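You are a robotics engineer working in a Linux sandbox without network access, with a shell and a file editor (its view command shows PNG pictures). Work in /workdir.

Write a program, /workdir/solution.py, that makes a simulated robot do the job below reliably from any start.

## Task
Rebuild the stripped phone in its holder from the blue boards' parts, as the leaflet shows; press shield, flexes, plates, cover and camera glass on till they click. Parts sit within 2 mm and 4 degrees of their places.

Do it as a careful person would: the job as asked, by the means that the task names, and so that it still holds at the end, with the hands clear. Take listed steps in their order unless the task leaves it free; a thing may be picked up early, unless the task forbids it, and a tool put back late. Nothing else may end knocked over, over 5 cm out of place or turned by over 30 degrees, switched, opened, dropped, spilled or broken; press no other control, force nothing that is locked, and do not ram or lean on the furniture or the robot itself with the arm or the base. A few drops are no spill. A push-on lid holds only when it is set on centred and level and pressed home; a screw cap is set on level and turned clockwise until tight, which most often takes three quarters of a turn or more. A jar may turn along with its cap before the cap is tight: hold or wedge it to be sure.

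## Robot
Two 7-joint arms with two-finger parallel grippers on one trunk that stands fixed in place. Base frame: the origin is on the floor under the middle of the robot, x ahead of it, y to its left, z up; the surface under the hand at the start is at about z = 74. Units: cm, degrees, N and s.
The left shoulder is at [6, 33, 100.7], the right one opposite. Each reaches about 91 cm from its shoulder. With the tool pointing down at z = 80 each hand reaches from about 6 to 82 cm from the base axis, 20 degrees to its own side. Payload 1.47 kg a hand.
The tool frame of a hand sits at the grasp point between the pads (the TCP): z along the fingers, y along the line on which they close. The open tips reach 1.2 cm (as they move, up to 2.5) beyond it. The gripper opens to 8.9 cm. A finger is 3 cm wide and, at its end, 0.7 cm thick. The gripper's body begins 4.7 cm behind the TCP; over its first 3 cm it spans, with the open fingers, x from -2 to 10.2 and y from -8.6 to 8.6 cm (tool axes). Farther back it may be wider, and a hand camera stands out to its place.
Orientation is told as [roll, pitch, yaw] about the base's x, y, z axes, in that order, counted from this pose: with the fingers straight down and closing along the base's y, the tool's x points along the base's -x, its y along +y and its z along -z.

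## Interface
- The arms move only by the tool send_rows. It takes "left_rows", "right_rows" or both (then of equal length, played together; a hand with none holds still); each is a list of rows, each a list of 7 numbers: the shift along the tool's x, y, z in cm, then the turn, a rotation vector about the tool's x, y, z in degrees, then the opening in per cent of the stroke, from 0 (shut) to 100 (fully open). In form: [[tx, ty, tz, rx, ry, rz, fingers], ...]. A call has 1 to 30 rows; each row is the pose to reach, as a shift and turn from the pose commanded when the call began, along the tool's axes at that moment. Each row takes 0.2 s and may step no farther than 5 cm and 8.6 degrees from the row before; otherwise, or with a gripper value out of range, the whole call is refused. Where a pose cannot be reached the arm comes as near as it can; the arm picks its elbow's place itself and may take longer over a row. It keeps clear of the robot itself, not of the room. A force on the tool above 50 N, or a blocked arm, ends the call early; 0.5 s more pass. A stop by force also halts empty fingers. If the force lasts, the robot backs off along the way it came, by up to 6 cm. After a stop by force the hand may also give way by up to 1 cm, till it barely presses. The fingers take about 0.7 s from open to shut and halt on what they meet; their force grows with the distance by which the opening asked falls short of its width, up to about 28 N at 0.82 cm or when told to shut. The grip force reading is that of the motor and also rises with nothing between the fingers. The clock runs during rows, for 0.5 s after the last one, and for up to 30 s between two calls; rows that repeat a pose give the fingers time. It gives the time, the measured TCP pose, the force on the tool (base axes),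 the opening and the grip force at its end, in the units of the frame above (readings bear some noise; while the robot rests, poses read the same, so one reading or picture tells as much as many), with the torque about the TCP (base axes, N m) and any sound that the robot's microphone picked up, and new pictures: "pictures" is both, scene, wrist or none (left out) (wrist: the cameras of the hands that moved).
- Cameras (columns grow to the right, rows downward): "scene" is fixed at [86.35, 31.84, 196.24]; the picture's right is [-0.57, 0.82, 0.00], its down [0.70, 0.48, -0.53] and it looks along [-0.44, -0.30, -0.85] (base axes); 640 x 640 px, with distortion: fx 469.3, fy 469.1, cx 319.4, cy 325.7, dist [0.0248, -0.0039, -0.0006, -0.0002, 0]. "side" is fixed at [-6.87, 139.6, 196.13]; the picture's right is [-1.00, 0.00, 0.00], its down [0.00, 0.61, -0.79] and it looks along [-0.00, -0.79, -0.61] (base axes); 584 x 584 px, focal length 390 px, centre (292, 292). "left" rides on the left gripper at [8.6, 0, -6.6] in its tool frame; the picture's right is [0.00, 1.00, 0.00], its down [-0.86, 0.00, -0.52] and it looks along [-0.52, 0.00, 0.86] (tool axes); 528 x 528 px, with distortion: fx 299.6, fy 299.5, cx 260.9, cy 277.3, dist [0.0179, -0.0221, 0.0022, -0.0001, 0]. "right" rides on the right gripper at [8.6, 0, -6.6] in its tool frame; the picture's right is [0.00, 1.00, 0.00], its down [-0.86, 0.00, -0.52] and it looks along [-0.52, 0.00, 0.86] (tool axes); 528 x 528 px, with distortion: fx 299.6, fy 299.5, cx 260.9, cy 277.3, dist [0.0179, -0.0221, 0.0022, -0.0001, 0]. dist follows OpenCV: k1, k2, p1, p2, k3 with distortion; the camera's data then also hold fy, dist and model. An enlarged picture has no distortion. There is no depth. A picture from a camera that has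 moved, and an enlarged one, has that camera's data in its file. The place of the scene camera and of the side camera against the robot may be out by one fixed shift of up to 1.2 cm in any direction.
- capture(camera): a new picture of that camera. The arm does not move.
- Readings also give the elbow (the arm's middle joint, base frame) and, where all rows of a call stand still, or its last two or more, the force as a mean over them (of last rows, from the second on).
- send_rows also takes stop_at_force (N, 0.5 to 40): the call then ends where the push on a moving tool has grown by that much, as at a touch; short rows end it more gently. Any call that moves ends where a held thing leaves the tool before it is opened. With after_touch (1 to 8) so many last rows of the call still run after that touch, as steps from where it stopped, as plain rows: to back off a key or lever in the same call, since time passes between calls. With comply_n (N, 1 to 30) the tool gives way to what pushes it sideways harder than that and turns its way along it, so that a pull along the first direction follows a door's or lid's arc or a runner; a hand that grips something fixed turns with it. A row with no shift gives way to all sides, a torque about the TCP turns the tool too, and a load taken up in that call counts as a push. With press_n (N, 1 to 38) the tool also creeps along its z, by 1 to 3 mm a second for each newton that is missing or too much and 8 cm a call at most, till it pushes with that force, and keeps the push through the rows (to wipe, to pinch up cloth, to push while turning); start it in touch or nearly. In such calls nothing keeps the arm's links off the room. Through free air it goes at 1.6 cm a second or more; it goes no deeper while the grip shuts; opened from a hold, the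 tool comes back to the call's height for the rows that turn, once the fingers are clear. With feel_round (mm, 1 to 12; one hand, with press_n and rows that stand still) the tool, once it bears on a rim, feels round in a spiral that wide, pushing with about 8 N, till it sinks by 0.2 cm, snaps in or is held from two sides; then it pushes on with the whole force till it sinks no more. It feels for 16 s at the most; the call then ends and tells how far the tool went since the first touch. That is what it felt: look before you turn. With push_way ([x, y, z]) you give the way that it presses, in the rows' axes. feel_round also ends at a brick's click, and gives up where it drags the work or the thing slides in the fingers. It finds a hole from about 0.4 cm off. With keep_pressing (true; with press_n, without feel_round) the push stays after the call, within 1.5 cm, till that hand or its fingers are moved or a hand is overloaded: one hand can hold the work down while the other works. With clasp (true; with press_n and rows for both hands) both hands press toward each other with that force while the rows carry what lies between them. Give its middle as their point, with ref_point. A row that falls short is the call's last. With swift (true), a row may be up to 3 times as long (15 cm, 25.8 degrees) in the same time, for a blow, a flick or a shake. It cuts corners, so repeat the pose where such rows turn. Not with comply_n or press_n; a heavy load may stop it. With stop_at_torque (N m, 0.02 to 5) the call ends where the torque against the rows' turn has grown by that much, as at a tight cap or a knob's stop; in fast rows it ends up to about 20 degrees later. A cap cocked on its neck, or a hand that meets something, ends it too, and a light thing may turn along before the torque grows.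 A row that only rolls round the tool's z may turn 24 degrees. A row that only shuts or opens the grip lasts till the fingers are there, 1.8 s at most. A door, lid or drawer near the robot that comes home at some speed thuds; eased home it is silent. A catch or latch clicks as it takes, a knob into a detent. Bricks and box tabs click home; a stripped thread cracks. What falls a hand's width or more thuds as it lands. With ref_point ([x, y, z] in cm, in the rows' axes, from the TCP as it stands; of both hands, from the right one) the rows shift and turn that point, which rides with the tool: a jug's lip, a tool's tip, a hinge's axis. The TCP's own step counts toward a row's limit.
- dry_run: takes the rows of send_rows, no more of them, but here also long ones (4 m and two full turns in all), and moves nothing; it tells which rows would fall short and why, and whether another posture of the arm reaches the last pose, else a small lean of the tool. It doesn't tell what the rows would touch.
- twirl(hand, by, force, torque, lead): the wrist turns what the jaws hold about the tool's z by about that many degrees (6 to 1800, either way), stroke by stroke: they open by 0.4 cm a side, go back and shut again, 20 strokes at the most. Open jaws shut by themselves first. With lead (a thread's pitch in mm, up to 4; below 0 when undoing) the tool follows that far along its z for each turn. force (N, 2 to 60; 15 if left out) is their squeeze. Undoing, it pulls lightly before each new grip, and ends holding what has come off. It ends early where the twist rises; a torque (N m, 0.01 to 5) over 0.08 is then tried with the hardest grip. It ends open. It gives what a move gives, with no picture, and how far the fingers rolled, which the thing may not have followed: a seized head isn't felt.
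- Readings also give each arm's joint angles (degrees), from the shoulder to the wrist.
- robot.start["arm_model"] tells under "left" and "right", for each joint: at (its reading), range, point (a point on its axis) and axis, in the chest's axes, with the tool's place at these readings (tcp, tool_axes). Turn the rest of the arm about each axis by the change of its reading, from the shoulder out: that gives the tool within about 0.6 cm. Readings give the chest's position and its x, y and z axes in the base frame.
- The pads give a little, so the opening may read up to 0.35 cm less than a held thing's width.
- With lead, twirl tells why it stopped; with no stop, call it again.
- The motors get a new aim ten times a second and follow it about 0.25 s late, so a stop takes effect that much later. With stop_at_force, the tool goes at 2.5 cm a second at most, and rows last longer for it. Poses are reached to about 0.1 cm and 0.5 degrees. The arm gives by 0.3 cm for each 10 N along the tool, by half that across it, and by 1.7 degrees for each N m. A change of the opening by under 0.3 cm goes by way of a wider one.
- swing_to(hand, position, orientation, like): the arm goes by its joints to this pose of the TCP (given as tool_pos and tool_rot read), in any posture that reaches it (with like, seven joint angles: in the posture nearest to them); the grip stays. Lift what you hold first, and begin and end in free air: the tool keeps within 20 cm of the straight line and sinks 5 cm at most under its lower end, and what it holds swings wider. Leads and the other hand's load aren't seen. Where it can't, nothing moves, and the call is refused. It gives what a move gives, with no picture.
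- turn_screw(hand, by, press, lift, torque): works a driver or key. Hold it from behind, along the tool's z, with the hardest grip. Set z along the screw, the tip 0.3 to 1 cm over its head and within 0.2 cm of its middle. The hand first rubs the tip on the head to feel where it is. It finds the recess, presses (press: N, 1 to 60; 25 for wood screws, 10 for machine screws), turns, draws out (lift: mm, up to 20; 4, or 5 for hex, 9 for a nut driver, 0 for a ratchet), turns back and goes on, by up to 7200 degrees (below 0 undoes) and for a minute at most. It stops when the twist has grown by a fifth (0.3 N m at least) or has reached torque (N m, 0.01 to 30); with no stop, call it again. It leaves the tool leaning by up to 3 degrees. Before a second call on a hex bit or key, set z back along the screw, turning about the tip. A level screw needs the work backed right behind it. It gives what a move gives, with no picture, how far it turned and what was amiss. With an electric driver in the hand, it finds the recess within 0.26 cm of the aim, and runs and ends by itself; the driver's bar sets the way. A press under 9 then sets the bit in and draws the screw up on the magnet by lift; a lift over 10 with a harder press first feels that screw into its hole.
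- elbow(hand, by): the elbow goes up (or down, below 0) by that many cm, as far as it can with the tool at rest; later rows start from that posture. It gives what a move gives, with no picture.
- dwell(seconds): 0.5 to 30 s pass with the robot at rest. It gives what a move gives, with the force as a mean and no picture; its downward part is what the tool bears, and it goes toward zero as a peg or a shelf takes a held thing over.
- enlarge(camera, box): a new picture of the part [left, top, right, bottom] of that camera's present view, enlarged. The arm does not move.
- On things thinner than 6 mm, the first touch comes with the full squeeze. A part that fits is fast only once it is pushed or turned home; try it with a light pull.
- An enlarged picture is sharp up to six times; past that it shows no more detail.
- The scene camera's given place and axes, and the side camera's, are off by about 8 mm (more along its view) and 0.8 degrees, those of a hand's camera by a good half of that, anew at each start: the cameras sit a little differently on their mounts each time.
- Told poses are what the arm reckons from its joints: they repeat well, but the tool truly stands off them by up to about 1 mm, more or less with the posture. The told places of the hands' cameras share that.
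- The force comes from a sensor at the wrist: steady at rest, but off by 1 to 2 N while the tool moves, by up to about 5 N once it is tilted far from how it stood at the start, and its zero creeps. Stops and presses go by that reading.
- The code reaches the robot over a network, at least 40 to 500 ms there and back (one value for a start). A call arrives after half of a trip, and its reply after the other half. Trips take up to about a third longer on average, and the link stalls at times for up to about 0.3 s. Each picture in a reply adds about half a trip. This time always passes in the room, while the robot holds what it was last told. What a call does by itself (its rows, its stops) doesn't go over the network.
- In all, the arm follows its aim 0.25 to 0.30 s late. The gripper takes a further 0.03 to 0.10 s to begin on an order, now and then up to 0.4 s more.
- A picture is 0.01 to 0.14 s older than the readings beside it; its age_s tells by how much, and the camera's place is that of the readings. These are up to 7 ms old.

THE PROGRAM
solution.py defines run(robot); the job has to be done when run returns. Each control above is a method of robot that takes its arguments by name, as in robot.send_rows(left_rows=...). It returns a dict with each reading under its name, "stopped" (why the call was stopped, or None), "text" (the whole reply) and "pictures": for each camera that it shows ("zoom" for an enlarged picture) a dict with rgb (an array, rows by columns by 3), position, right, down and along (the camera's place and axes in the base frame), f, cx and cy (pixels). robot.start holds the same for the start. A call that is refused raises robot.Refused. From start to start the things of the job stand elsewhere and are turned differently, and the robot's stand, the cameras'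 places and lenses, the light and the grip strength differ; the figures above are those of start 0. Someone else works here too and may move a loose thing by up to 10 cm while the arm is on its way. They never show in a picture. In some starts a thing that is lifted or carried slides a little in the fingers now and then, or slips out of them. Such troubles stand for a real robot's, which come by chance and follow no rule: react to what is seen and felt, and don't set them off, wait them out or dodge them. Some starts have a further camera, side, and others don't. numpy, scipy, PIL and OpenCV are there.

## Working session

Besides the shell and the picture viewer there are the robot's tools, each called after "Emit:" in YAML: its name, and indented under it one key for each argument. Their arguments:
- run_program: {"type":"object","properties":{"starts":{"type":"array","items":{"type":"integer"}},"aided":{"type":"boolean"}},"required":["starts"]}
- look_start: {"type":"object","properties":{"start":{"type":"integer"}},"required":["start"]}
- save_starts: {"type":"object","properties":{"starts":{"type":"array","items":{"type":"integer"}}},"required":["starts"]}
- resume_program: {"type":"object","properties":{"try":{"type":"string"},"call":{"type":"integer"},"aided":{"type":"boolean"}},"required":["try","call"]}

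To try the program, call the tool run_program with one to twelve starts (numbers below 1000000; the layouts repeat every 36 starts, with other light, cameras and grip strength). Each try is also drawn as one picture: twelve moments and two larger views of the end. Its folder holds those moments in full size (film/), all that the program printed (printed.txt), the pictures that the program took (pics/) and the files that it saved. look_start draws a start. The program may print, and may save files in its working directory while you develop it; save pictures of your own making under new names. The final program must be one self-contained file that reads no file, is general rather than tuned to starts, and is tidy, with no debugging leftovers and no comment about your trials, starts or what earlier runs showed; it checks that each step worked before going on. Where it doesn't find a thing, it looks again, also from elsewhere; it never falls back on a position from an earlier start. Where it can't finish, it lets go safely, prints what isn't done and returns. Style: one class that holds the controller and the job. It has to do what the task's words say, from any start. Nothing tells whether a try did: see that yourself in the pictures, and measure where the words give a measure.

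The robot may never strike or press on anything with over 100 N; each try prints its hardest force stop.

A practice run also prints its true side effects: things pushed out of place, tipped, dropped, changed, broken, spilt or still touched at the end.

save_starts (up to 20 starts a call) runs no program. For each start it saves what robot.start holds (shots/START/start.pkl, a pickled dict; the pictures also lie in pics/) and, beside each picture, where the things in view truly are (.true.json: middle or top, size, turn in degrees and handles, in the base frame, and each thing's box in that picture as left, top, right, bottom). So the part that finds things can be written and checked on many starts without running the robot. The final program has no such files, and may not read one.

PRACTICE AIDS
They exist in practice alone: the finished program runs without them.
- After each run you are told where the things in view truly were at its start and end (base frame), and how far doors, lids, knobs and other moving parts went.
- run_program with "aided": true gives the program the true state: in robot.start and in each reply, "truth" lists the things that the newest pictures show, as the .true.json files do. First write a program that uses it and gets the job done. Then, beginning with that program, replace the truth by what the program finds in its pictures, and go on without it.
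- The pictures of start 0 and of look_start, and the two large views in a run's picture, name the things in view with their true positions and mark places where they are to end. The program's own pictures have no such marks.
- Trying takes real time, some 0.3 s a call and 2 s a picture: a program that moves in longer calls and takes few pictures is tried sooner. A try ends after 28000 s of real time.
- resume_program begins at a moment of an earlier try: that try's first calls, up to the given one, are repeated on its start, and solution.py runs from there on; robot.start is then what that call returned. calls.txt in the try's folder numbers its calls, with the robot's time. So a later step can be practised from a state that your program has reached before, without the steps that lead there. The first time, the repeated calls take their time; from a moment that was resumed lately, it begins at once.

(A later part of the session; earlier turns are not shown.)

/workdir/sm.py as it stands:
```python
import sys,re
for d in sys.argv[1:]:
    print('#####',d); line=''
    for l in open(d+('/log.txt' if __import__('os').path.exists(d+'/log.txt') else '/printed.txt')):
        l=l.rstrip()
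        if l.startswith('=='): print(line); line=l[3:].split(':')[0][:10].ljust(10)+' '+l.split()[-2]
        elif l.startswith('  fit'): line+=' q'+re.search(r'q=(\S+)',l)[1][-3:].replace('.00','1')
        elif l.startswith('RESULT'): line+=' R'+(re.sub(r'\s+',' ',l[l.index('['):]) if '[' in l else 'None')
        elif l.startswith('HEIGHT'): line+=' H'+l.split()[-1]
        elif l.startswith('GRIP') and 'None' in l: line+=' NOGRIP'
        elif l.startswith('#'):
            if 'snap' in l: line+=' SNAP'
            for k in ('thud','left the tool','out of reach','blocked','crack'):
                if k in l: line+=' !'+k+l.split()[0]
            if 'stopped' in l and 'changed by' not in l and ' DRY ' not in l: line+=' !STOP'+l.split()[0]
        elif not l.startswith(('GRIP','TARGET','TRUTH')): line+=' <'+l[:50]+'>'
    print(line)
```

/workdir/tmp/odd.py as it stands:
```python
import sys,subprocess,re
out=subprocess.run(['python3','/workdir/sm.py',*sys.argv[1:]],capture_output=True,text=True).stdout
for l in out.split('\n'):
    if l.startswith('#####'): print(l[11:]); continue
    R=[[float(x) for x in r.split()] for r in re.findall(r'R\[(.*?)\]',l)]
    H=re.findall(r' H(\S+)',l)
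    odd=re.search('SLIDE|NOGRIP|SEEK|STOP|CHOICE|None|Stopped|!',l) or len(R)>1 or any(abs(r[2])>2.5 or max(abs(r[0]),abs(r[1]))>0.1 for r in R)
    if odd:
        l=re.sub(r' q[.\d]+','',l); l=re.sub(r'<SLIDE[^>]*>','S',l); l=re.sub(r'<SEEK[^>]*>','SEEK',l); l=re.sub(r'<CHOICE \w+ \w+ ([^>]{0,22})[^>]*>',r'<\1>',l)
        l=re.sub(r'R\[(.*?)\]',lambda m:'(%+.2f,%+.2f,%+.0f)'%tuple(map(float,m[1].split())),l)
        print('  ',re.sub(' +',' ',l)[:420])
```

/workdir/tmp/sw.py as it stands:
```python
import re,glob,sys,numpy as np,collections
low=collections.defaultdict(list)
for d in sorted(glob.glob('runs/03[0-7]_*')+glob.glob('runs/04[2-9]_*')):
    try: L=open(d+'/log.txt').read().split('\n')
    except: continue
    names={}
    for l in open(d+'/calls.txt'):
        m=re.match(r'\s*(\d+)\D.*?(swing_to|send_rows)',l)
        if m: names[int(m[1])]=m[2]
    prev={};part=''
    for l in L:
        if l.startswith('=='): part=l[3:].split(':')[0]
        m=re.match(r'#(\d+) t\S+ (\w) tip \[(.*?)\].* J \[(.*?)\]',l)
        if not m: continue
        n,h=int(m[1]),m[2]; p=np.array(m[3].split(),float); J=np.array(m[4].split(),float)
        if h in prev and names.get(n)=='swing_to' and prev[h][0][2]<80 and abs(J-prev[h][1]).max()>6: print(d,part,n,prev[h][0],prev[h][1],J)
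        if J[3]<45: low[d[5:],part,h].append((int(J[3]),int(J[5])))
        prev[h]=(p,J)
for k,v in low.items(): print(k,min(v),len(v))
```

Emit:
run_program:
  starts: [147,148,149,150,151,152,153,154,155,156,177,180]

```text
start 147: the program ran to its end; ended at 913 s after 663 calls; force stops 0; side effects: none; picture: runs/043_start147/film.png
truly, at the start (base frame, cm): green main board middle [66.5, 30.5, 75.5], turned -92.0 degrees; blue dock board middle [55.1, -8.7, 75.5], turned -82.0 degrees; ear speaker middle [59.0, 32.0, 75.5], turned -92.0 degrees; front camera middle [58.9, 27.8, 75.6], turned -92.0 degrees; main camera middle [58.8, 23.6, 75.7], turned -92.0 degrees; wide camera middle [62.6, 23.4, 75.7], turned -92.0 degrees; speaker box middle [55.8, -14.1, 75.6], turned -82.0 degrees; coin motor middle [56.3, -18.4, 75.5], turned -82.0 degrees; headphone jack middle [56.9, -22.4, 75.6], turned -82.0 degrees; slim battery middle [61.2, -9.3, 75.5], turned -82.0 degrees; charging coil middle [61.8, -19.5, 75.4], turned -82.0 degrees; chip shield middle [67.1, 24.5, 75.3], turned -92.0 degrees; long flex middle [67.0, -9.7, 75.2], turned -82.0 degrees; battery flex middle [66.9, -19.4, 75.2], turned -82.0 degrees; board cover plate middle [73.4, 29.5, 75.4], turned -92.0 degrees; dock cover plate middle [74.3, 23.7, 75.4], turned -92.0 degrees
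truly, at the end (base frame, cm): green main board middle [68.7, 12.3, 75.8], turned -90.0 degrees; main camera middle [71.5, 14.2, 76.0], turned -90.0 degrees; wide camera middle [71.5, 12.7, 76.0], turned -90.0 degrees; slim battery middle [69.2, 7.6, 75.9], turned -90.0 degrees; charging coil middle [68.2, 6.8, 76.2], turned -90.0 degrees; long flex middle [69.8, 7.7, 76.0], turned -90.0 degrees; board cover plate middle [68.8, 12.9, 76.4], turned -90.0 degrees; dock cover plate middle [69.5, 3.2, 76.4], turned -91.0 degrees; purple back cover middle [69.5, 8.5, 76.1], turned -90.0 degrees; camera glass middle [71.5, 13.5, 76.7], turned -90.0 degrees; fingerprint reader middle [59.2, 42.3, 75.5], turned -90.0 degrees; stop sleeve middle [63.5, 40.1, 75.3], turned -90.0 degrees; thumb nut middle [68.2, 39.5, 75.2], turned -90.0 degrees; stop sleeve middle [63.5, 44.9, 75.3], turned -90.0 degrees; small blue parts board middle [70.4, 27.4, 74.6], turned -92.0 degrees; earpiece middle [59.2, 47.3, 75.5], turned -90.0 degrees
The phone is rebuilt.

start 148: the program ran to its end; ended at 767 s after 556 calls; force stops 0; side effects: none; picture: runs/043_start148/film.png
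truly, at the start (base frame, cm): green main board middle [67.4, 26.9, 75.5], turned -92.0 degrees; blue dock board middle [61.9, -19.7, 75.5], turned -71.0 degrees; ear speaker middle [60.0, 28.4, 75.5], turned -92.0 degrees; front camera middle [59.8, 24.2, 75.6], turned -92.0 degrees; main camera middle [59.7, 20.0, 75.7], turned -92.0 degrees; wide camera middle [63.6, 19.8, 75.7], turned -92.0 degrees; speaker box middle [63.6, -24.8, 75.6], turned -71.0 degrees; coin motor middle [65.1, -29.0, 75.5], turned -71.0 degrees; headphone jack middle [66.3, -32.8, 75.6], turned -71.0 degrees; slim battery middle [68.1, -19.1, 75.5], turned -71.0 degrees; charging coil middle [70.7, -29.0, 75.4], turned -71.0 degrees; chip shield middle [68.0, 20.9, 75.3], turned -92.0 degrees; long flex middle [73.8, -18.4, 75.2], turned -71.0 degrees; battery flex middle [75.6, -28.0, 75.2], turned -71.0 degrees; board cover plate middle [74.4, 25.8, 75.4], turned -92.0 degrees; dock cover plate middle [75.2, 20.0, 75.4], turned -92.0 degrees
truly, at the end (base frame, cm): green main board middle [73.7, 7.3, 75.8], turned -90.0 degrees; main camera middle [76.4, 9.2, 76.0], turned -90.0 degrees; wide camera middle [76.4, 7.7, 76.0], turned -90.0 degrees; slim battery middle [74.1, 2.7, 75.9], turned -90.0 degrees; board cover plate middle [73.7, 7.9, 76.4], turned -90.0 degrees; dock cover plate middle [74.5, -1.8, 76.4], turned -90.0 degrees; purple back cover middle [74.5, 3.5, 76.1], turned -90.0 degrees; camera glass middle [76.4, 8.4, 76.7], turned -91.0 degrees; fingerprint reader middle [64.2, 37.3, 75.5], turned -90.0 degrees; stop sleeve middle [68.5, 35.1, 75.3], turned -90.0 degrees; earpiece middle [64.2, 42.3, 75.5], turned -90.0 degrees; stop sleeve middle [68.5, 39.9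, 75.3], turned -90.0 degrees; small blue parts board middle [71.3, 23.8, 74.6], turned -92.0 degrees; thumb nut middle [73.2, 34.5, 75.2], turned -90.0 degrees; selfie camera middle [64.2, 47.3, 75.5], turned -90.0 degrees; stop sleeve middle [68.5, 44.7, 75.3], turned -90.0 degrees
The phone is rebuilt.

start 149: the program ran to its end; ended at 702 s after 539 calls; force stops 0; side effects: none; picture: runs/043_start149/film.png
truly, at the start (base frame, cm): green main board middle [61.0, 29.2, 75.5], turned -84.0 degrees; blue dock board middle [47.4, -10.6, 75.5], turned -89.0 degrees; ear speaker middle [53.4, 29.5, 75.5], turned -84.0 degrees; front camera middle [53.9, 25.4, 75.6], turned -84.0 degrees; main camera middle [54.4, 21.2, 75.7], turned -84.0 degrees; wide camera middle [58.3, 21.6, 75.7], turned -84.0 degrees; speaker box middle [47.5, -16.0, 75.6], turned -89.0 degrees; coin motor middle [47.6, -20.4, 75.5], turned -89.0 degrees; headphone jack middle [47.7, -24.4, 75.6], turned -89.0 degrees; slim battery middle [53.5, -11.9, 75.5], turned -89.0 degrees; charging coil middle [52.9, -22.1, 75.4], turned -89.0 degrees; chip shield middle [62.5, 23.3, 75.3], turned -84.0 degrees; long flex middle [59.2, -13.0, 75.2], turned -89.0 degrees; battery flex middle [58.0, -22.6, 75.2], turned -89.0 degrees; board cover plate middle [68.1, 29.2, 75.4], turned -84.0 degrees; dock cover plate middle [69.7, 23.5, 75.4], turned -84.0 degrees
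truly, at the end (base frame, cm): green main board middle [68.8, 12.4, 75.8], turned -90.0 degrees; main camera middle [71.5, 14.3, 76.0], turned -90.0 degrees; wide camera middle [71.5, 12.7, 76.0], turned -90.0 degrees; slim battery middle [69.2, 7.7, 75.9], turned -90.0 degrees; charging coil middle [68.2, 6.9, 76.2], turned -90.0 degrees; long flex middle [69.8, 7.7, 76.0], turned -90.0 degrees; board cover plate middle [68.8, 13.0, 76.4], turned -90.0 degrees; dock cover plate middle [69.5, 3.2, 76.4], turned -90.0 degrees; purple back cover middle [69.5, 8.5, 76.1], turned -90.0 degrees; camera glass middle [71.4, 13.5, 76.7], turned -89.0 degrees; fingerprint reader middle [59.2, 42.3, 75.5], turned -90.0 degrees; small blue parts board middle [65.3, 26.6, 74.6], turned -84.0 degrees; stop sleeve middle [63.5, 40.1, 75.3], turned -90.0 degrees; large blue parts board middle [59.1, -17.0, 75.0], turned -89.0 degrees; thumb nut middle [68.2, 39.5, 75.2], turned -90.0 degrees; stop sleeve middle [63.5, 44.9, 75.3], turned -90.0 degrees
The phone is rebuilt.

start 150: the program ran to its end; ended at 696 s after 539 calls; force stops 0; side effects: none; picture: runs/043_start150/film.png
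truly, at the start (base frame, cm): green main board middle [65.7, 30.9, 75.5], turned -91.0 degrees; blue dock board middle [55.4, -13.9, 75.5], turned -70.0 degrees; ear speaker middle [58.3, 32.2, 75.5], turned -91.0 degrees; front camera middle [58.2, 28.0, 75.6], turned -91.0 degrees; main camera middle [58.1, 23.8, 75.7], turned -91.0 degrees; wide camera middle [62.0, 23.7, 75.7], turned -91.0 degrees; speaker box middle [57.2, -18.9, 75.6], turned -70.0 degrees; coin motor middle [58.7, -23.1, 75.5], turned -70.0 degrees; headphone jack middle [60.1, -26.9, 75.6], turned -70.0 degrees; slim battery middle [61.5, -13.2, 75.5], turned -70.0 degrees; charging coil middle [64.3, -23.0, 75.4], turned -70.0 degrees; chip shield middle [66.4, 24.9, 75.3], turned -91.0 degrees; long flex middle [67.3, -12.3, 75.2], turned -70.0 degrees; battery flex middle [69.2, -21.9, 75.2], turned -70.0 degrees; board cover plate middle [72.7, 29.9, 75.4], turned -91.0 degrees; dock cover plate middle [73.6, 24.1, 75.4], turned -91.0 degrees
truly, at the end (base frame, cm): green main board middle [68.7, 12.4, 75.8], turned -90.0 degrees; main camera middle [71.5, 14.3, 76.0], turned -90.0 degrees; wide camera middle [71.5, 12.7, 76.0], turned -90.0 degrees; slim battery middle [69.2, 7.7, 75.9], turned -90.0 degrees; charging coil middle [68.2, 6.9, 76.2], turned -90.0 degrees; long flex middle [69.8, 7.7, 76.0], turned -90.0 degrees; board cover plate middle [68.8, 13.0, 76.4], turned -90.0 degrees; dock cover plate middle [69.5, 3.2, 76.4], turned -90.0 degrees; purple back cover middle [69.5, 8.5, 76.1], turned -90.0 degrees; camera glass middle [71.5, 13.5, 76.7], turned -90.0 degrees; fingerprint reader middle [59.2, 42.3, 75.5], turned -90.0 degrees; stop sleeve middle [63.5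, 40.1, 75.3], turned -90.0 degrees; small blue parts board middle [69.7, 27.8, 74.6], turned -91.0 degrees; thumb nut middle [68.2, 39.5, 75.2], turned -90.0 degrees; stop sleeve middle [63.5, 44.9, 75.3], turned -90.0 degrees; earpiece middle [59.2, 47.3, 75.5], turned -90.0 degrees
The phone is rebuilt.

start 151: the program ran to its end; ended at 906 s after 622 calls; force stops 0; side effects: none; picture: runs/043_start151/film.png
truly, at the start (base frame, cm): green main board middle [66.6, 31.2, 75.5], turned -93.0 degrees; blue dock board middle [56.0, -12.7, 75.5], turned -80.0 degrees; ear speaker middle [59.1, 32.7, 75.5], turned -93.0 degrees; front camera middle [58.9, 28.5, 75.6], turned -93.0 degrees; main camera middle [58.7, 24.4, 75.7], turned -93.0 degrees; wide camera middle [62.6, 24.2, 75.7], turned -93.0 degrees; speaker box middle [56.9, -18.0, 75.6], turned -80.0 degrees; coin motor middle [57.6, -22.3, 75.5], turned -80.0 degrees; headphone jack middle [58.3, -26.3, 75.6], turned -80.0 degrees; slim battery middle [62.1, -13.0, 75.5], turned -80.0 degrees; charging coil middle [63.1, -23.2, 75.4], turned -80.0 degrees; chip shield middle [67.1, 25.1, 75.3], turned -93.0 degrees; long flex middle [67.9, -13.2, 75.2], turned -80.0 degrees; battery flex middle [68.2, -22.9, 75.2], turned -80.0 degrees; board cover plate middle [73.5, 30.0, 75.4], turned -93.0 degrees; dock cover plate middle [74.2, 24.2, 75.4], turned -93.0 degrees
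truly, at the end (base frame, cm): green main board middle [68.7, 12.3, 75.8], turned -90.0 degrees; main camera middle [71.4, 14.2, 76.0], turned -90.0 degrees; wide camera middle [71.4, 12.7, 76.0], turned -90.0 degrees; slim battery middle [69.1, 7.7, 75.9], turned -90.0 degrees; board cover plate middle [68.7, 12.9, 76.4], turned -91.0 degrees; dock cover plate middle [69.5, 3.2, 76.4], turned -90.0 degrees; purple back cover middle [69.5, 8.5, 76.1], turned -90.0 degrees; camera glass middle [71.4, 13.5, 76.7], turned -90.0 degrees; fingerprint reader middle [59.2, 42.3, 75.5], turned -90.0 degrees; stop sleeve middle [63.5, 40.1, 75.3], turned -90.0 degrees; thumb nut middle [68.2, 39.5, 75.2], turned -90.0 degrees; stop sleeve middle [63.5, 44.9, 75.3], turned -90.0 degrees; small blue parts board middle [70.4, 28.0, 74.6], turned -93.0 degrees; earpiece middle [59.2, 47.3, 75.5], turned -90.0 degrees; large blue parts board middle [68.4, -17.2, 75.0], turned -80.0 degrees; thumb nut middle [68.2, 44.7, 75.2], turned -90.0 degrees
The phone is rebuilt.

start 152: the program ran to its end; ended at 872 s after 549 calls; force stops 0; side effects: none; picture: runs/043_start152/film.png
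truly, at the start (base frame, cm): green main board middle [64.8, 24.8, 75.5], turned -87.0 degrees; blue dock board middle [62.9, -14.1, 75.5], turned -107.0 degrees; ear speaker middle [57.3, 25.5, 75.5], turned -87.0 degrees; front camera middle [57.5, 21.3, 75.6], turned -87.0 degrees; main camera middle [57.8, 17.1, 75.7], turned -87.0 degrees; wide camera middle [61.7, 17.4, 75.7], turned -87.0 degrees; speaker box middle [61.3, -19.3, 75.6], turned -107.0 degrees; coin motor middle [60.0, -23.5, 75.5], turned -107.0 degrees; headphone jack middle [58.8, -27.3, 75.6], turned -107.0 degrees; slim battery middle [68.2, -17.2, 75.5], turned -107.0 degrees; charging coil middle [64.5, -26.8, 75.4], turned -107.0 degrees; chip shield middle [66.0, 18.8, 75.3], turned -87.0 degrees; long flex middle [73.3, -20.1, 75.2], turned -107.0 degrees; battery flex middle [69.1, -28.8, 75.2], turned -107.0 degrees; board cover plate middle [71.9, 24.4, 75.4], turned -87.0 degrees; dock cover plate middle [73.2, 18.6, 75.4], turned -87.0 degrees
truly, at the end (base frame, cm): green main board middle [73.7, 7.4, 75.8], turned -90.0 degrees; main camera middle [76.5, 9.3, 76.0], turned -90.0 degrees; wide camera middle [76.5, 7.8, 76.0], turned -91.0 degrees; slim battery middle [74.2, 2.7, 75.9], turned -90.0 degrees; charging coil middle [73.2, 1.9, 76.2], turned -90.0 degrees; long flex middle [74.8, 2.7, 76.0], turned -90.0 degrees; board cover plate middle [73.8, 8.0, 76.4], turned -90.0 degrees; dock cover plate middle [74.5, -1.8, 76.4], turned -88.0 degrees; purple back cover middle [74.5, 3.5, 76.1], turned -90.0 degrees; camera glass middle [76.5, 8.5, 76.7], turned -90.0 degrees; fingerprint reader middle [64.2, 37.3, 75.5], turned -90.0 degrees; stop sleeve middle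 [68.5, 35.1, 75.3], turned -90.0 degrees; earpiece middle [64.2, 42.3, 75.5], turned -90.0 degrees; stop sleeve middle [68.5, 39.9, 75.3], turned -90.0 degrees; small blue parts board middle [69.0, 22.0, 74.6], turned -87.0 degrees; thumb nut middle [73.2, 34.5, 75.2], turned -90.0 degrees
The phone is rebuilt.

start 153: the program ran to its end; ended at 712 s after 540 calls; force stops 0; side effects: none; picture: runs/043_start153/film.png
truly, at the start (base frame, cm): green main board middle [60.7, 31.2, 75.5], turned -88.0 degrees; blue dock board middle [59.3, -5.0, 75.5], turned -103.0 degrees; ear speaker middle [53.1, 32.1, 75.5], turned -88.0 degrees; front camera middle [53.3, 27.9, 75.6], turned -88.0 degrees; main camera middle [53.5, 23.7, 75.7], turned -88.0 degrees; wide camera middle [57.4, 23.9, 75.7], turned -88.0 degrees; speaker box middle [58.1, -10.2, 75.6], turned -103.0 degrees; coin motor middle [57.2, -14.5, 75.5], turned -103.0 degrees; headphone jack middle [56.3, -18.4, 75.6], turned -103.0 degrees; slim battery middle [64.9, -7.6, 75.5], turned -103.0 degrees; charging coil middle [62.0, -17.4, 75.4], turned -103.0 degrees; chip shield middle [61.7, 25.2, 75.3], turned -88.0 degrees; long flex middle [70.2, -10.0, 75.2], turned -103.0 degrees; battery flex middle [66.7, -19.1, 75.2], turned -103.0 degrees; board cover plate middle [67.7, 30.7, 75.4], turned -88.0 degrees; dock cover plate middle [68.9, 24.9, 75.4], turned -88.0 degrees
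truly, at the end (base frame, cm): green main board middle [68.7, 12.4, 75.8], turned -90.0 degrees; main camera middle [71.5, 14.3, 76.0], turned -90.0 degrees; wide camera middle [71.5, 12.8, 76.0], turned -90.0 degrees; slim battery middle [69.2, 7.7, 75.9], turned -90.0 degrees; charging coil middle [68.2, 6.9, 76.2], turned -90.0 degrees; board cover plate middle [68.8, 13.0, 76.4], turned -89.0 degrees; dock cover plate middle [69.5, 3.2, 76.4], turned -90.0 degrees; purple back cover middle [69.5, 8.5, 76.1], turned -90.0 degrees; camera glass middle [71.5, 13.5, 76.7], turned -87.0 degrees; small blue parts board middle [64.8, 28.4, 74.6], turned -88.0 degrees; fingerprint reader middle [59.2, 42.3, 75.5], turned -90.0 degrees; stop sleeve middle [63.5, 40.1, 75.3], turned -90.0 degrees; thumb nut middle [68.2, 39.5, 75.2], turned -90.0 degrees; stop sleeve middle [63.5, 44.9, 75.3], turned -90.0 degrees; earpiece middle [59.2, 47.3, 75.5], turned -90.0 degrees; thumb nut middle [68.2, 44.7, 75.2], turned -90.0 degrees
The phone is rebuilt.

start 154: the program ran to its end; ended at 908 s after 686 calls; force stops 0; side effects: none; picture: runs/043_start154/film.png
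truly, at the start (base frame, cm): green main board middle [64.7, 26.4, 75.5], turned -97.0 degrees; blue dock board middle [62.1, -10.5, 75.5], turned -106.0 degrees; ear speaker middle [57.4, 28.6, 75.5], turned -97.0 degrees; front camera middle [56.9, 24.4, 75.6], turned -97.0 degrees; main camera middle [56.4, 20.2, 75.7], turned -97.0 degrees; wide camera middle [60.2, 19.7, 75.7], turned -97.0 degrees; speaker box middle [60.6, -15.7, 75.6], turned -106.0 degrees; coin motor middle [59.4, -19.9, 75.5], turned -106.0 degrees; headphone jack middle [58.3, -23.8, 75.6], turned -106.0 degrees; slim battery middle [67.5, -13.5, 75.5], turned -106.0 degrees; charging coil middle [64.0, -23.1, 75.4], turned -106.0 degrees; chip shield middle [64.8, 20.4, 75.3], turned -97.0 degrees; long flex middle [72.6, -16.3, 75.2], turned -106.0 degrees; battery flex middle [68.6, -25.1, 75.2], turned -106.0 degrees; board cover plate middle [71.6, 24.8, 75.4], turned -97.0 degrees; dock cover plate middle [71.8, 18.9, 75.4], turned -97.0 degrees
truly, at the end (base frame, cm): green main board middle [73.8, 7.4, 75.8], turned -90.0 degrees; main camera middle [76.5, 9.3, 76.0], turned -90.0 degrees; wide camera middle [76.5, 7.8, 76.0], turned -90.0 degrees; slim battery middle [74.2, 2.7, 75.9], turned -90.0 degrees; charging coil middle [73.2, 1.8, 76.2], turned -90.0 degrees; long flex middle [74.8, 2.7, 76.0], turned -90.0 degrees; board cover plate middle [73.8, 8.0, 76.4], turned -90.0 degrees; dock cover plate middle [74.5, -1.8, 76.4], turned -90.0 degrees; purple back cover middle [74.5, 3.5, 76.1], turned -90.0 degrees; camera glass middle [76.5, 8.5, 76.7], turned -89.0 degrees; fingerprint reader middle [64.2, 37.3, 75.5], turned -90.0 degrees; stop sleeve middle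 [68.5, 35.1, 75.3], turned -90.0 degrees; earpiece middle [64.2, 42.3, 75.5], turned -90.0 degrees; small blue parts board middle [68.3, 22.9, 74.6], turned -97.0 degrees; stop sleeve middle [68.5, 39.9, 75.3], turned -90.0 degrees; thumb nut middle [73.2, 34.5, 75.2], turned -90.0 degrees
The phone is rebuilt.

start 155: the program ran to its end; ended at 1044 s after 692 calls; force stops 0; side effects: none; picture: runs/043_start155/film.png
truly, at the start (base frame, cm): green main board middle [69.6, 21.7, 75.5], turned -96.0 degrees; blue dock board middle [55.5, -19.3, 75.5], turned -85.0 degrees; ear speaker middle [62.3, 23.6, 75.5], turned -96.0 degrees; front camera middle [61.9, 19.4, 75.6], turned -96.0 degrees; main camera middle [61.5, 15.2, 75.7], turned -96.0 degrees; wide camera middle [65.3, 14.8, 75.7], turned -96.0 degrees; speaker box middle [56.0, -24.7, 75.6], turned -85.0 degrees; coin motor middle [56.4, -29.0, 75.5], turned -85.0 degrees; headphone jack middle [56.7, -33.0, 75.6], turned -85.0 degrees; slim battery middle [61.6, -20.1, 75.5], turned -85.0 degrees; charging coil middle [61.8, -30.4, 75.4], turned -85.0 degrees; chip shield middle [69.8, 15.6, 75.3], turned -96.0 degrees; long flex middle [67.4, -20.8, 75.2], turned -85.0 degrees; battery flex middle [66.8, -30.5, 75.2], turned -85.0 degrees; board cover plate middle [76.5, 20.2, 75.4], turned -96.0 degrees; dock cover plate middle [77.0, 14.3, 75.4], turned -96.0 degrees
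truly, at the end (base frame, cm): main camera middle [76.4, 4.3, 76.0], turned -90.0 degrees; wide camera middle [76.4, 2.8, 76.0], turned -90.0 degrees; slim battery middle [74.1, -2.3, 75.9], turned -90.0 degrees; board cover plate middle [73.7, 2.9, 76.4], turned -91.0 degrees; purple back cover middle [74.5, -1.5, 76.1], turned -90.0 degrees; camera glass middle [76.4, 3.5, 76.7], turned -89.0 degrees; fingerprint reader middle [64.2, 32.3, 75.5], turned -90.0 degrees; earpiece middle [64.2, 37.3, 75.5], turned -90.0 degrees; stop sleeve middle [68.5, 30.1, 75.3], turned -90.0 degrees; stop sleeve middle [68.5, 34.9, 75.3], turned -90.0 degrees; large blue parts board middle [67.5, -24.8, 75.0], turned -85.0 degrees; selfie camera middle [64.2, 42.3, 75.5], turned -90.0 degrees; stop sleeve middle [68.5, 39.7, 75.3], turned -90.0 degrees; thumb nut middle [73.2, 29.5, 75.2], turned -90.0 degrees; thumb nut middle [73.2, 34.7, 75.2], turned -90.0 degrees; stop sleeve middle [68.5, 44.5, 75.3], turned -90.0 degrees
The phone is rebuilt.

start 156: the program ran to its end; ended at 670 s after 540 calls; force stops 0; side effects: none; picture: runs/043_start156/film.png
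truly, at the start (base frame, cm): green main board middle [61.9, 31.3, 75.5], turned -94.0 degrees; blue dock board middle [59.2, -9.1, 75.5], turned -88.0 degrees; ear speaker middle [54.5, 33.0, 75.5], turned -94.0 degrees; front camera middle [54.2, 28.8, 75.6], turned -94.0 degrees; main camera middle [53.9, 24.6, 75.7], turned -94.0 degrees; wide camera middle [57.8, 24.4, 75.7], turned -94.0 degrees; speaker box middle [59.3, -14.5, 75.6], turned -88.0 degrees; coin motor middle [59.4, -18.9, 75.5], turned -88.0 degrees; headphone jack middle [59.5, -22.9, 75.6], turned -88.0 degrees; slim battery middle [65.2, -10.3, 75.5], turned -88.0 degrees; charging coil middle [64.8, -20.6, 75.4], turned -88.0 degrees; chip shield middle [62.3, 25.3, 75.3], turned -94.0 degrees; long flex middle [70.9, -11.4, 75.2], turned -88.0 degrees; battery flex middle [69.8, -21.0, 75.2], turned -88.0 degrees; board cover plate middle [68.8, 30.0, 75.4], turned -94.0 degrees; dock cover plate middle [69.4, 24.2, 75.4], turned -94.0 degrees
truly, at the end (base frame, cm): green main board middle [68.7, 12.4, 75.8], turned -90.0 degrees; main camera middle [71.4, 14.3, 76.0], turned -90.0 degrees; wide camera middle [71.4, 12.8, 76.0], turned -90.0 degrees; slim battery middle [69.1, 7.7, 75.9], turned -90.0 degrees; board cover plate middle [68.7, 13.0, 76.4], turned -90.0 degrees; dock cover plate middle [69.5, 3.2, 76.4], turned -90.0 degrees; purple back cover middle [69.5, 8.5, 76.1], turned -90.0 degrees; camera glass middle [71.4, 13.5, 76.7], turned -90.0 degrees; fingerprint reader middle [59.2, 42.3, 75.5], turned -90.0 degrees; small blue parts board middle [65.7, 28.0, 74.6], turned -94.0 degrees; stop sleeve middle [63.5, 40.1, 75.3], turned -90.0 degrees; thumb nut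 middle [68.2, 39.5, 75.2], turned -90.0 degrees; stop sleeve middle [63.5, 44.9, 75.3], turned -90.0 degrees; earpiece middle [59.2, 47.3, 75.5], turned -90.0 degrees; thumb nut middle [68.2, 44.7, 75.2], turned -90.0 degrees; stop sleeve middle [63.5, 49.7, 75.3], turned -90.0 degrees
The phone is rebuilt.

start 177: the program ran to its end; ended at 787 s after 544 calls; force stops 0; side effects: none; picture: runs/043_start177/film.png
truly, at the start (base frame, cm): green main board middle [65.7, 31.2, 75.5], turned -86.0 degrees; blue dock board middle [57.4, -11.0, 75.5], turned -97.0 degrees; ear speaker middle [58.2, 31.8, 75.5], turned -86.0 degrees; front camera middle [58.5, 27.7, 75.6], turned -86.0 degrees; main camera middle [58.8, 23.5, 75.7], turned -86.0 degrees; wide camera middle [62.7, 23.8, 75.7], turned -86.0 degrees; speaker box middle [56.8, -16.3, 75.6], turned -97.0 degrees; coin motor middle [56.3, -20.7, 75.5], turned -97.0 degrees; headphone jack middle [55.8, -24.7, 75.6], turned -97.0 degrees; slim battery middle [63.2, -13.1, 75.5], turned -97.0 degrees; charging coil middle [61.3, -23.1, 75.4], turned -97.0 degrees; chip shield middle [67.0, 25.3, 75.3], turned -86.0 degrees; long flex middle [68.7, -14.9, 75.2], turned -97.0 degrees; battery flex middle [66.2, -24.3, 75.2], turned -97.0 degrees; board cover plate middle [72.8, 30.9, 75.4], turned -86.0 degrees; dock cover plate middle [74.2, 25.2, 75.4], turned -86.0 degrees
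truly, at the end (base frame, cm): green main board middle [68.7, 12.4, 75.8], turned -90.0 degrees; main camera middle [71.5, 14.3, 76.0], turned -90.0 degrees; wide camera middle [71.5, 12.8, 76.0], turned -90.0 degrees; slim battery middle [69.2, 7.7, 75.9], turned -90.0 degrees; charging coil middle [68.2, 6.9, 76.2], turned -90.0 degrees; chip shield middle [68.7, 12.9, 76.0], turned -89.0 degrees; long flex middle [69.8, 7.7, 76.0], turned -90.0 degrees; board cover plate middle [68.7, 13.0, 76.4], turned -90.0 degrees; dock cover plate middle [69.5, 3.2, 76.4], turned -91.0 degrees; purple back cover middle [69.5, 8.5, 76.1], turned -90.0 degrees; camera glass middle [71.4, 13.5, 76.7], turned -90.0 degrees; fingerprint reader middle [59.2, 42.3, 75.5], turned -90.0 degrees; stop sleeve middle [63.5, 40.1, 75.3], turned -90.0 degrees; thumb nut middle [68.2, 39.5, 75.2], turned -90.0 degrees; small blue parts board middle [69.9, 28.5, 74.6], turned -86.0 degrees; stop sleeve middle [63.5, 44.9, 75.3], turned -90.0 degrees
The phone is rebuilt.

start 180: the program ran to its end; ended at 881 s after 549 calls; force stops 0; side effects: none; picture: runs/043_start180/film.png
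truly, at the start (base frame, cm): green main board middle [60.7, 19.8, 75.5], turned -83.0 degrees; blue dock board middle [62.3, -21.3, 75.5], turned -78.0 degrees; ear speaker middle [53.1, 20.0, 75.5], turned -83.0 degrees; front camera middle [53.6, 15.9, 75.6], turned -83.0 degrees; main camera middle [54.1, 11.7, 75.7], turned -83.0 degrees; wide camera middle [58.0, 12.2, 75.7], turned -83.0 degrees; speaker box middle [63.4, -26.6, 75.6], turned -78.0 degrees; coin motor middle [64.2, -30.9, 75.5], turned -78.0 degrees; headphone jack middle [65.1, -34.8, 75.6], turned -78.0 degrees; slim battery middle [68.4, -21.4, 75.5], turned -78.0 degrees; charging coil middle [69.8, -31.5, 75.4], turned -78.0 degrees; chip shield middle [62.2, 13.9, 75.3], turned -83.0 degrees; long flex middle [74.2, -21.4, 75.2], turned -78.0 degrees; battery flex middle [74.8, -31.1, 75.2], turned -78.0 degrees; board cover plate middle [67.7, 19.8, 75.4], turned -83.0 degrees; dock cover plate middle [69.4, 14.2, 75.4], turned -83.0 degrees
truly, at the end (base frame, cm): green main board middle [73.7, 2.4, 75.8], turned -90.0 degrees; main camera middle [76.5, 4.2, 76.0], turned -90.0 degrees; wide camera middle [76.5, 2.7, 76.0], turned -90.0 degrees; slim battery middle [74.2, -2.3, 75.9], turned -90.0 degrees; charging coil middle [73.2, -3.1, 76.2], turned -90.0 degrees; long flex middle [74.8, -2.3, 76.0], turned -90.0 degrees; board cover plate middle [73.7, 3.0, 76.4], turned -90.0 degrees; dock cover plate middle [74.5, -6.8, 76.4], turned -90.0 degrees; purple back cover middle [74.5, -1.5, 76.1], turned -90.0 degrees; camera glass middle [76.4, 3.5, 76.7], turned -90.0 degrees; fingerprint reader middle [64.2, 32.3, 75.5], turned -90.0 degrees; earpiece middle [64.2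, 37.3, 75.5], turned -90.0 degrees; stop sleeve middle [68.5, 30.1, 75.3], turned -90.0 degrees; stop sleeve middle [68.5, 34.9, 75.3], turned -90.0 degrees; selfie camera middle [64.2, 42.3, 75.5], turned -90.0 degrees; stop sleeve middle [68.5, 39.7, 75.3], turned -90.0 degrees
The phone is rebuilt.
```

```bash
cd /workdir; cp core.py core_v11.py; python3 tmp/odd.py runs/043_*; python3 tmp/sw.py 2>&1 | tail -20
```

```text
043_start147
   speaker bo 248 !left the tool#262 !STOP#262 <CHANGES c050 [([58.0, -12.3], 0.84), ([55.8, -14.7> <RECOGNISE r051_speaker_box [ 58. -12.3] [([58.2, > <EXAMINED speaker box (0.96, [58.21, -12.56, 74.97]> <(0, [0.0, -0.52, 0.08]> <LAY speaker box overturned (np.float64(2.3), np.fl> !left the tool#285 !STOP#285 <LAID False> <CHANGES c053 [([55.8, -14.6], 0.71)]> <RECOGNISE r054_speaker_box [ 55.8 -14.6] [([55.8, > <EXAMI
   review 419 (+0.02,+0.03,+0) (+0.02,+0.04,+0) (+0.06,+0.06,+0)
   review 536 (+0.04,+0.01,-0) (+0.02,+0.04,+0) (+0.06,+0.07,-0) (+0.05,+0.05,+0) (+0.08,+0.06,+1)
   review 597 (+0.09,+0.04,+0) (+0.06,+0.04,-0) (+0.05,+0.04,-0)
043_start148
   review 298 (-0.01,+0.03,-0) (-0.03,+0.04,+0) (+0.02,+0.04,+0)
   chip shiel 304 (-0.03,+0.03,+5) <usual room -0.21 strai> (+0.02,+0.00,-2) SNAP H0.047
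   review 431 (+0.05,-0.04,+0) (+0.05,-0.04,-0) (+0.09,-0.02,-0) (+0.05,-0.03,+1) (+0.05,-0.04,+1)
   review 492 (+0.02,-0.04,+0) (+0.03,-0.07,+1) (-0.06,+0.04,+1)
043_start149
   review 298 (+0.02,+0.03,-0) (+0.01,+0.01,-0) (+0.03,+0.01,-0)
   review 415 (+0.01,-0.01,-0) (+0.05,-0.03,-0) (+0.06,-0.01,-0) (+0.04,-0.03,+1) (+0.09,-0.05,+1)
   review 476 (+0.02,-0.01,+0) (+0.01,+0.01,+0) (-0.01,+0.07,+0)
043_start150
   review 298 (+0.03,-0.00,-0) (+0.04,+0.04,-0) (+0.05,+0.01,+0)
   review 415 (+0.04,+0.00,-1) (+0.05,-0.00,-0) (+0.06,+0.01,-0) (+0.03,-0.01,+1) (+0.03,+0.03,+1)
   review 476 (-0.01,+0.08,+0) (+0.02,-0.05,+0) (-0.04,+0.05,+0)
043_start151
   headphone 223 (-1.24,+0.29,-4) H-0.04 <usual room -0.12 strai> NOGRIP <CHANGES c063 [([58.1, -25.8], 0.72), ([71.7, 3.0],> <RECOGNISE r064_headphone_jack [71.7 3. ] [([71.4,> <EXAMINED headphone jack (0.86, [71.45, 2.62, 75.63> H0.084 <usual room 0.15 strain> NOGRIP <CHANGES c080 [([58.2, -25.9], 0.72), ([71.7, 3.0],> <RECOGNISE r081_headphone_jack [71.7 3. ] [([71.4,> <EXAMINED headphone jack (0.96, [71.42, 2.64, 75
   review 381 (+0.05,+0.03,+0) (+0.06,+0.01,-0) (+0.04,+0.04,+0)
   review 498 (+0.06,-0.01,-0) (+0.05,-0.05,-0) (+0.07,-0.01,-0) (+0.07,-0.02,+1) (+0.08,-0.01,+1)
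   review 559 (+0.07,-0.05,+0) (+0.02,+0.01,+0) (-0.06,-0.01,+0)
043_start152
   ear speake 122 (+0.02,+0.12,-0) S H0.14 (-0.01,-0.01,-0) H0.018
   review 307 (-0.03,+0.01,-0) (-0.02,+0.04,-0) (+0.02,+0.05,-0)
   review 425 (+0.01,-0.01,-0) (-0.02,-0.00,+0) (-0.02,-0.00,-0) (-0.01,-0.04,+1) (+0.00,-0.03,+0)
   review 486 (+0.03,-0.05,-0) (+0.05,-0.03,+0) (+0.04,+0.08,-0)
043_start153
   review 299 (+0.00,+0.01,-0) (-0.01,+0.04,+0) (-0.00,+0.06,-0)
   review 416 (-0.01,-0.01,-0) (+0.03,-0.02,-1) (+0.03,-0.01,-0) (-0.03,-0.03,+1) (-0.00,+0.02,+1)
   review 477 (-0.01,-0.00,+0) (-0.03,-0.00,-0) (-0.01,-0.00,-0)
   camera gla 510 (+0.00,-0.02,+3) SNAP H0.072 <The phone is rebuilt.>
043_start154
   front came 96 NOGRIP <CHANGES c020 [([55.0, 23.9], 0.82), ([57.1, 24.6],> <RECOGNISE r021_front_camera [55. 23.9] [([54.9, 2> <EXAMINED front camera (0.89, [54.84, 23.93, 75.02]> <usual room 0.63 strain> <LAY front camera overturned (np.float64(0.90000000> <LAID True> <CHANGES c024 [([48.8, 9.1], 0.8), ([57.0, 24.5], 0> <RECOGNISE r025_front_camera [48.8 9.1] [([48.5, 9> <EXAMINED front camera (0.95, [48.71, 8.96, 74
   review 444 (+0.03,+0.01,-0) (-0.01,+0.01,-0) (+0.06,+0.06,-0)
   review 562 (+0.05,-0.00,-0) (+0.06,+0.02,-0) (+0.05,+0.00,-0) (+0.03,-0.00,+0) (+0.11,+0.01,+1)
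   review 623 (+0.00,-0.03,-0) (-0.02,+0.03,+0) (+0.04,+0.04,+0)
043_start155
   coin motor 197 !left the tool#212 !STOP#212 <CHANGES c040 [([58.9, -24.7], 0.72), ([56.4, -28.9> <RECOGNISE r041_coin_motor [ 58.9 -24.7] [([59.1, -> <EXAMINED coin motor (0.73, [59.05, -25.16, 74.85],> <(-90, [-0.4, -0.0, 0.0> <LAY coin motor overturned (np.float64(1.0), np.flo> NOGRIP <LAID False> <CHANGES c047 [([59.0, -24.6], 0.73), ([56.5, -28.8> <RECOGNISE r048_coin_motor [ 59. -24.6] [([59.1, -> <EXAMINED coin
   headphone 363 (-0.04,-0.00,+2) H0.208 S H0.108 (-0.01,+0.01,-2) H0.066
   review 450 (+0.02,+0.00,+0) (-0.02,+0.04,-0) (+0.03,+0.03,+0)
   review 568 (-0.01,+0.01,-0) (-0.01,+0.01,-0) (-0.04,-0.00,-0) (-0.02,-0.03,+0) (+0.03,-0.02,+0)
   review 629 (+0.01,-0.02,+0) (+0.03,+0.00,-0) (-0.00,+0.08,-0)
043_start156
   review 298 (-0.03,+0.02,-0) (-0.01,+0.04,-0) (+0.02,+0.04,-0)
   review 415 (+0.00,-0.02,-0) (-0.00,-0.03,-0) (+0.01,-0.02,+0) (-0.04,-0.06,+1) (+0.02,-0.01,+1)
   review 477 (+0.03,-0.06,+0) (+0.02,-0.05,+0) (+0.02,+0.03,-0)
043_start177
   review 299 (-0.01,+0.02,+0) (-0.00,+0.03,-0) (+0.01,+0.06,-0)
   review 420 (+0.05,-0.06,+0) (+0.05,-0.03,+0) (+0.06,-0.04,-0) (+0.05,-0.07,+1) (+0.04,-0.02,+1)
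   review 481 (-0.03,+0.02,-0) (-0.04,+0.04,+0) (-0.05,+0.10,-0)
043_start180
   main camer 172 (+0.00,+0.03,-0) !out of reach#193 !out of reach#194 !out of reach#195 H0.034
   review 301 (-0.01,+0.02,+0) (-0.04,+0.04,+0) (+0.03,+0.06,+0)
   review 418 (+0.00,+0.04,-0) (+0.01,+0.03,-0) (-0.03,+0.05,-0) (+0.01,+0.02,+0) (+0.04,+0.06,+0)
   review 486 (+0.03,-0.08,-0) (+0.02,-0.06,-0) (-0.04,-0.04,-0)
('037_start132', 'main board', 'l') (39, -44) 4
('037_start132', 'dock board', 'l') (40, -50) 1
('042_start136', 'main camera', 'l') (44, -47) 1
('042_start137', 'main camera', 'l') (42, -48) 1
('042_start138', 'dock plate', 'l') (41, -48) 5
('042_start138', 'board plate', 'l') (31, -58) 1
('042_start138', 'back cover', 'r') (36, 33) 4
('042_start139', 'dock board', 'r') (44, -46) 1
('042_start139', 'front camera', 'r') (43, -52) 1
('042_start144', 'main board', 'l') (39, -46) 4
('042_start144', 'dock board', 'l') (41, -52) 1
('042_start144', 'main camera', 'l') (21, 72) 23
('042_start146', 'back cover', 'r') (40, 28) 4
('043_start152', 'battery', 'r') (43, -50) 1
('043_start177', 'dock board', 'r') (44, -47) 2
('043_start177', 'front camera', 'r') (40, -54) 1
('043_start180', 'main board', 'l') (38, -45) 4
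('043_start180', 'dock board', 'l') (40, -50) 1
('043_start180', 'main camera', 'l') (25, -47) 6
('043_start180', 'battery flex', 'l') (42, -51) 1
```

View /workdir/runs/043_start155/film.png

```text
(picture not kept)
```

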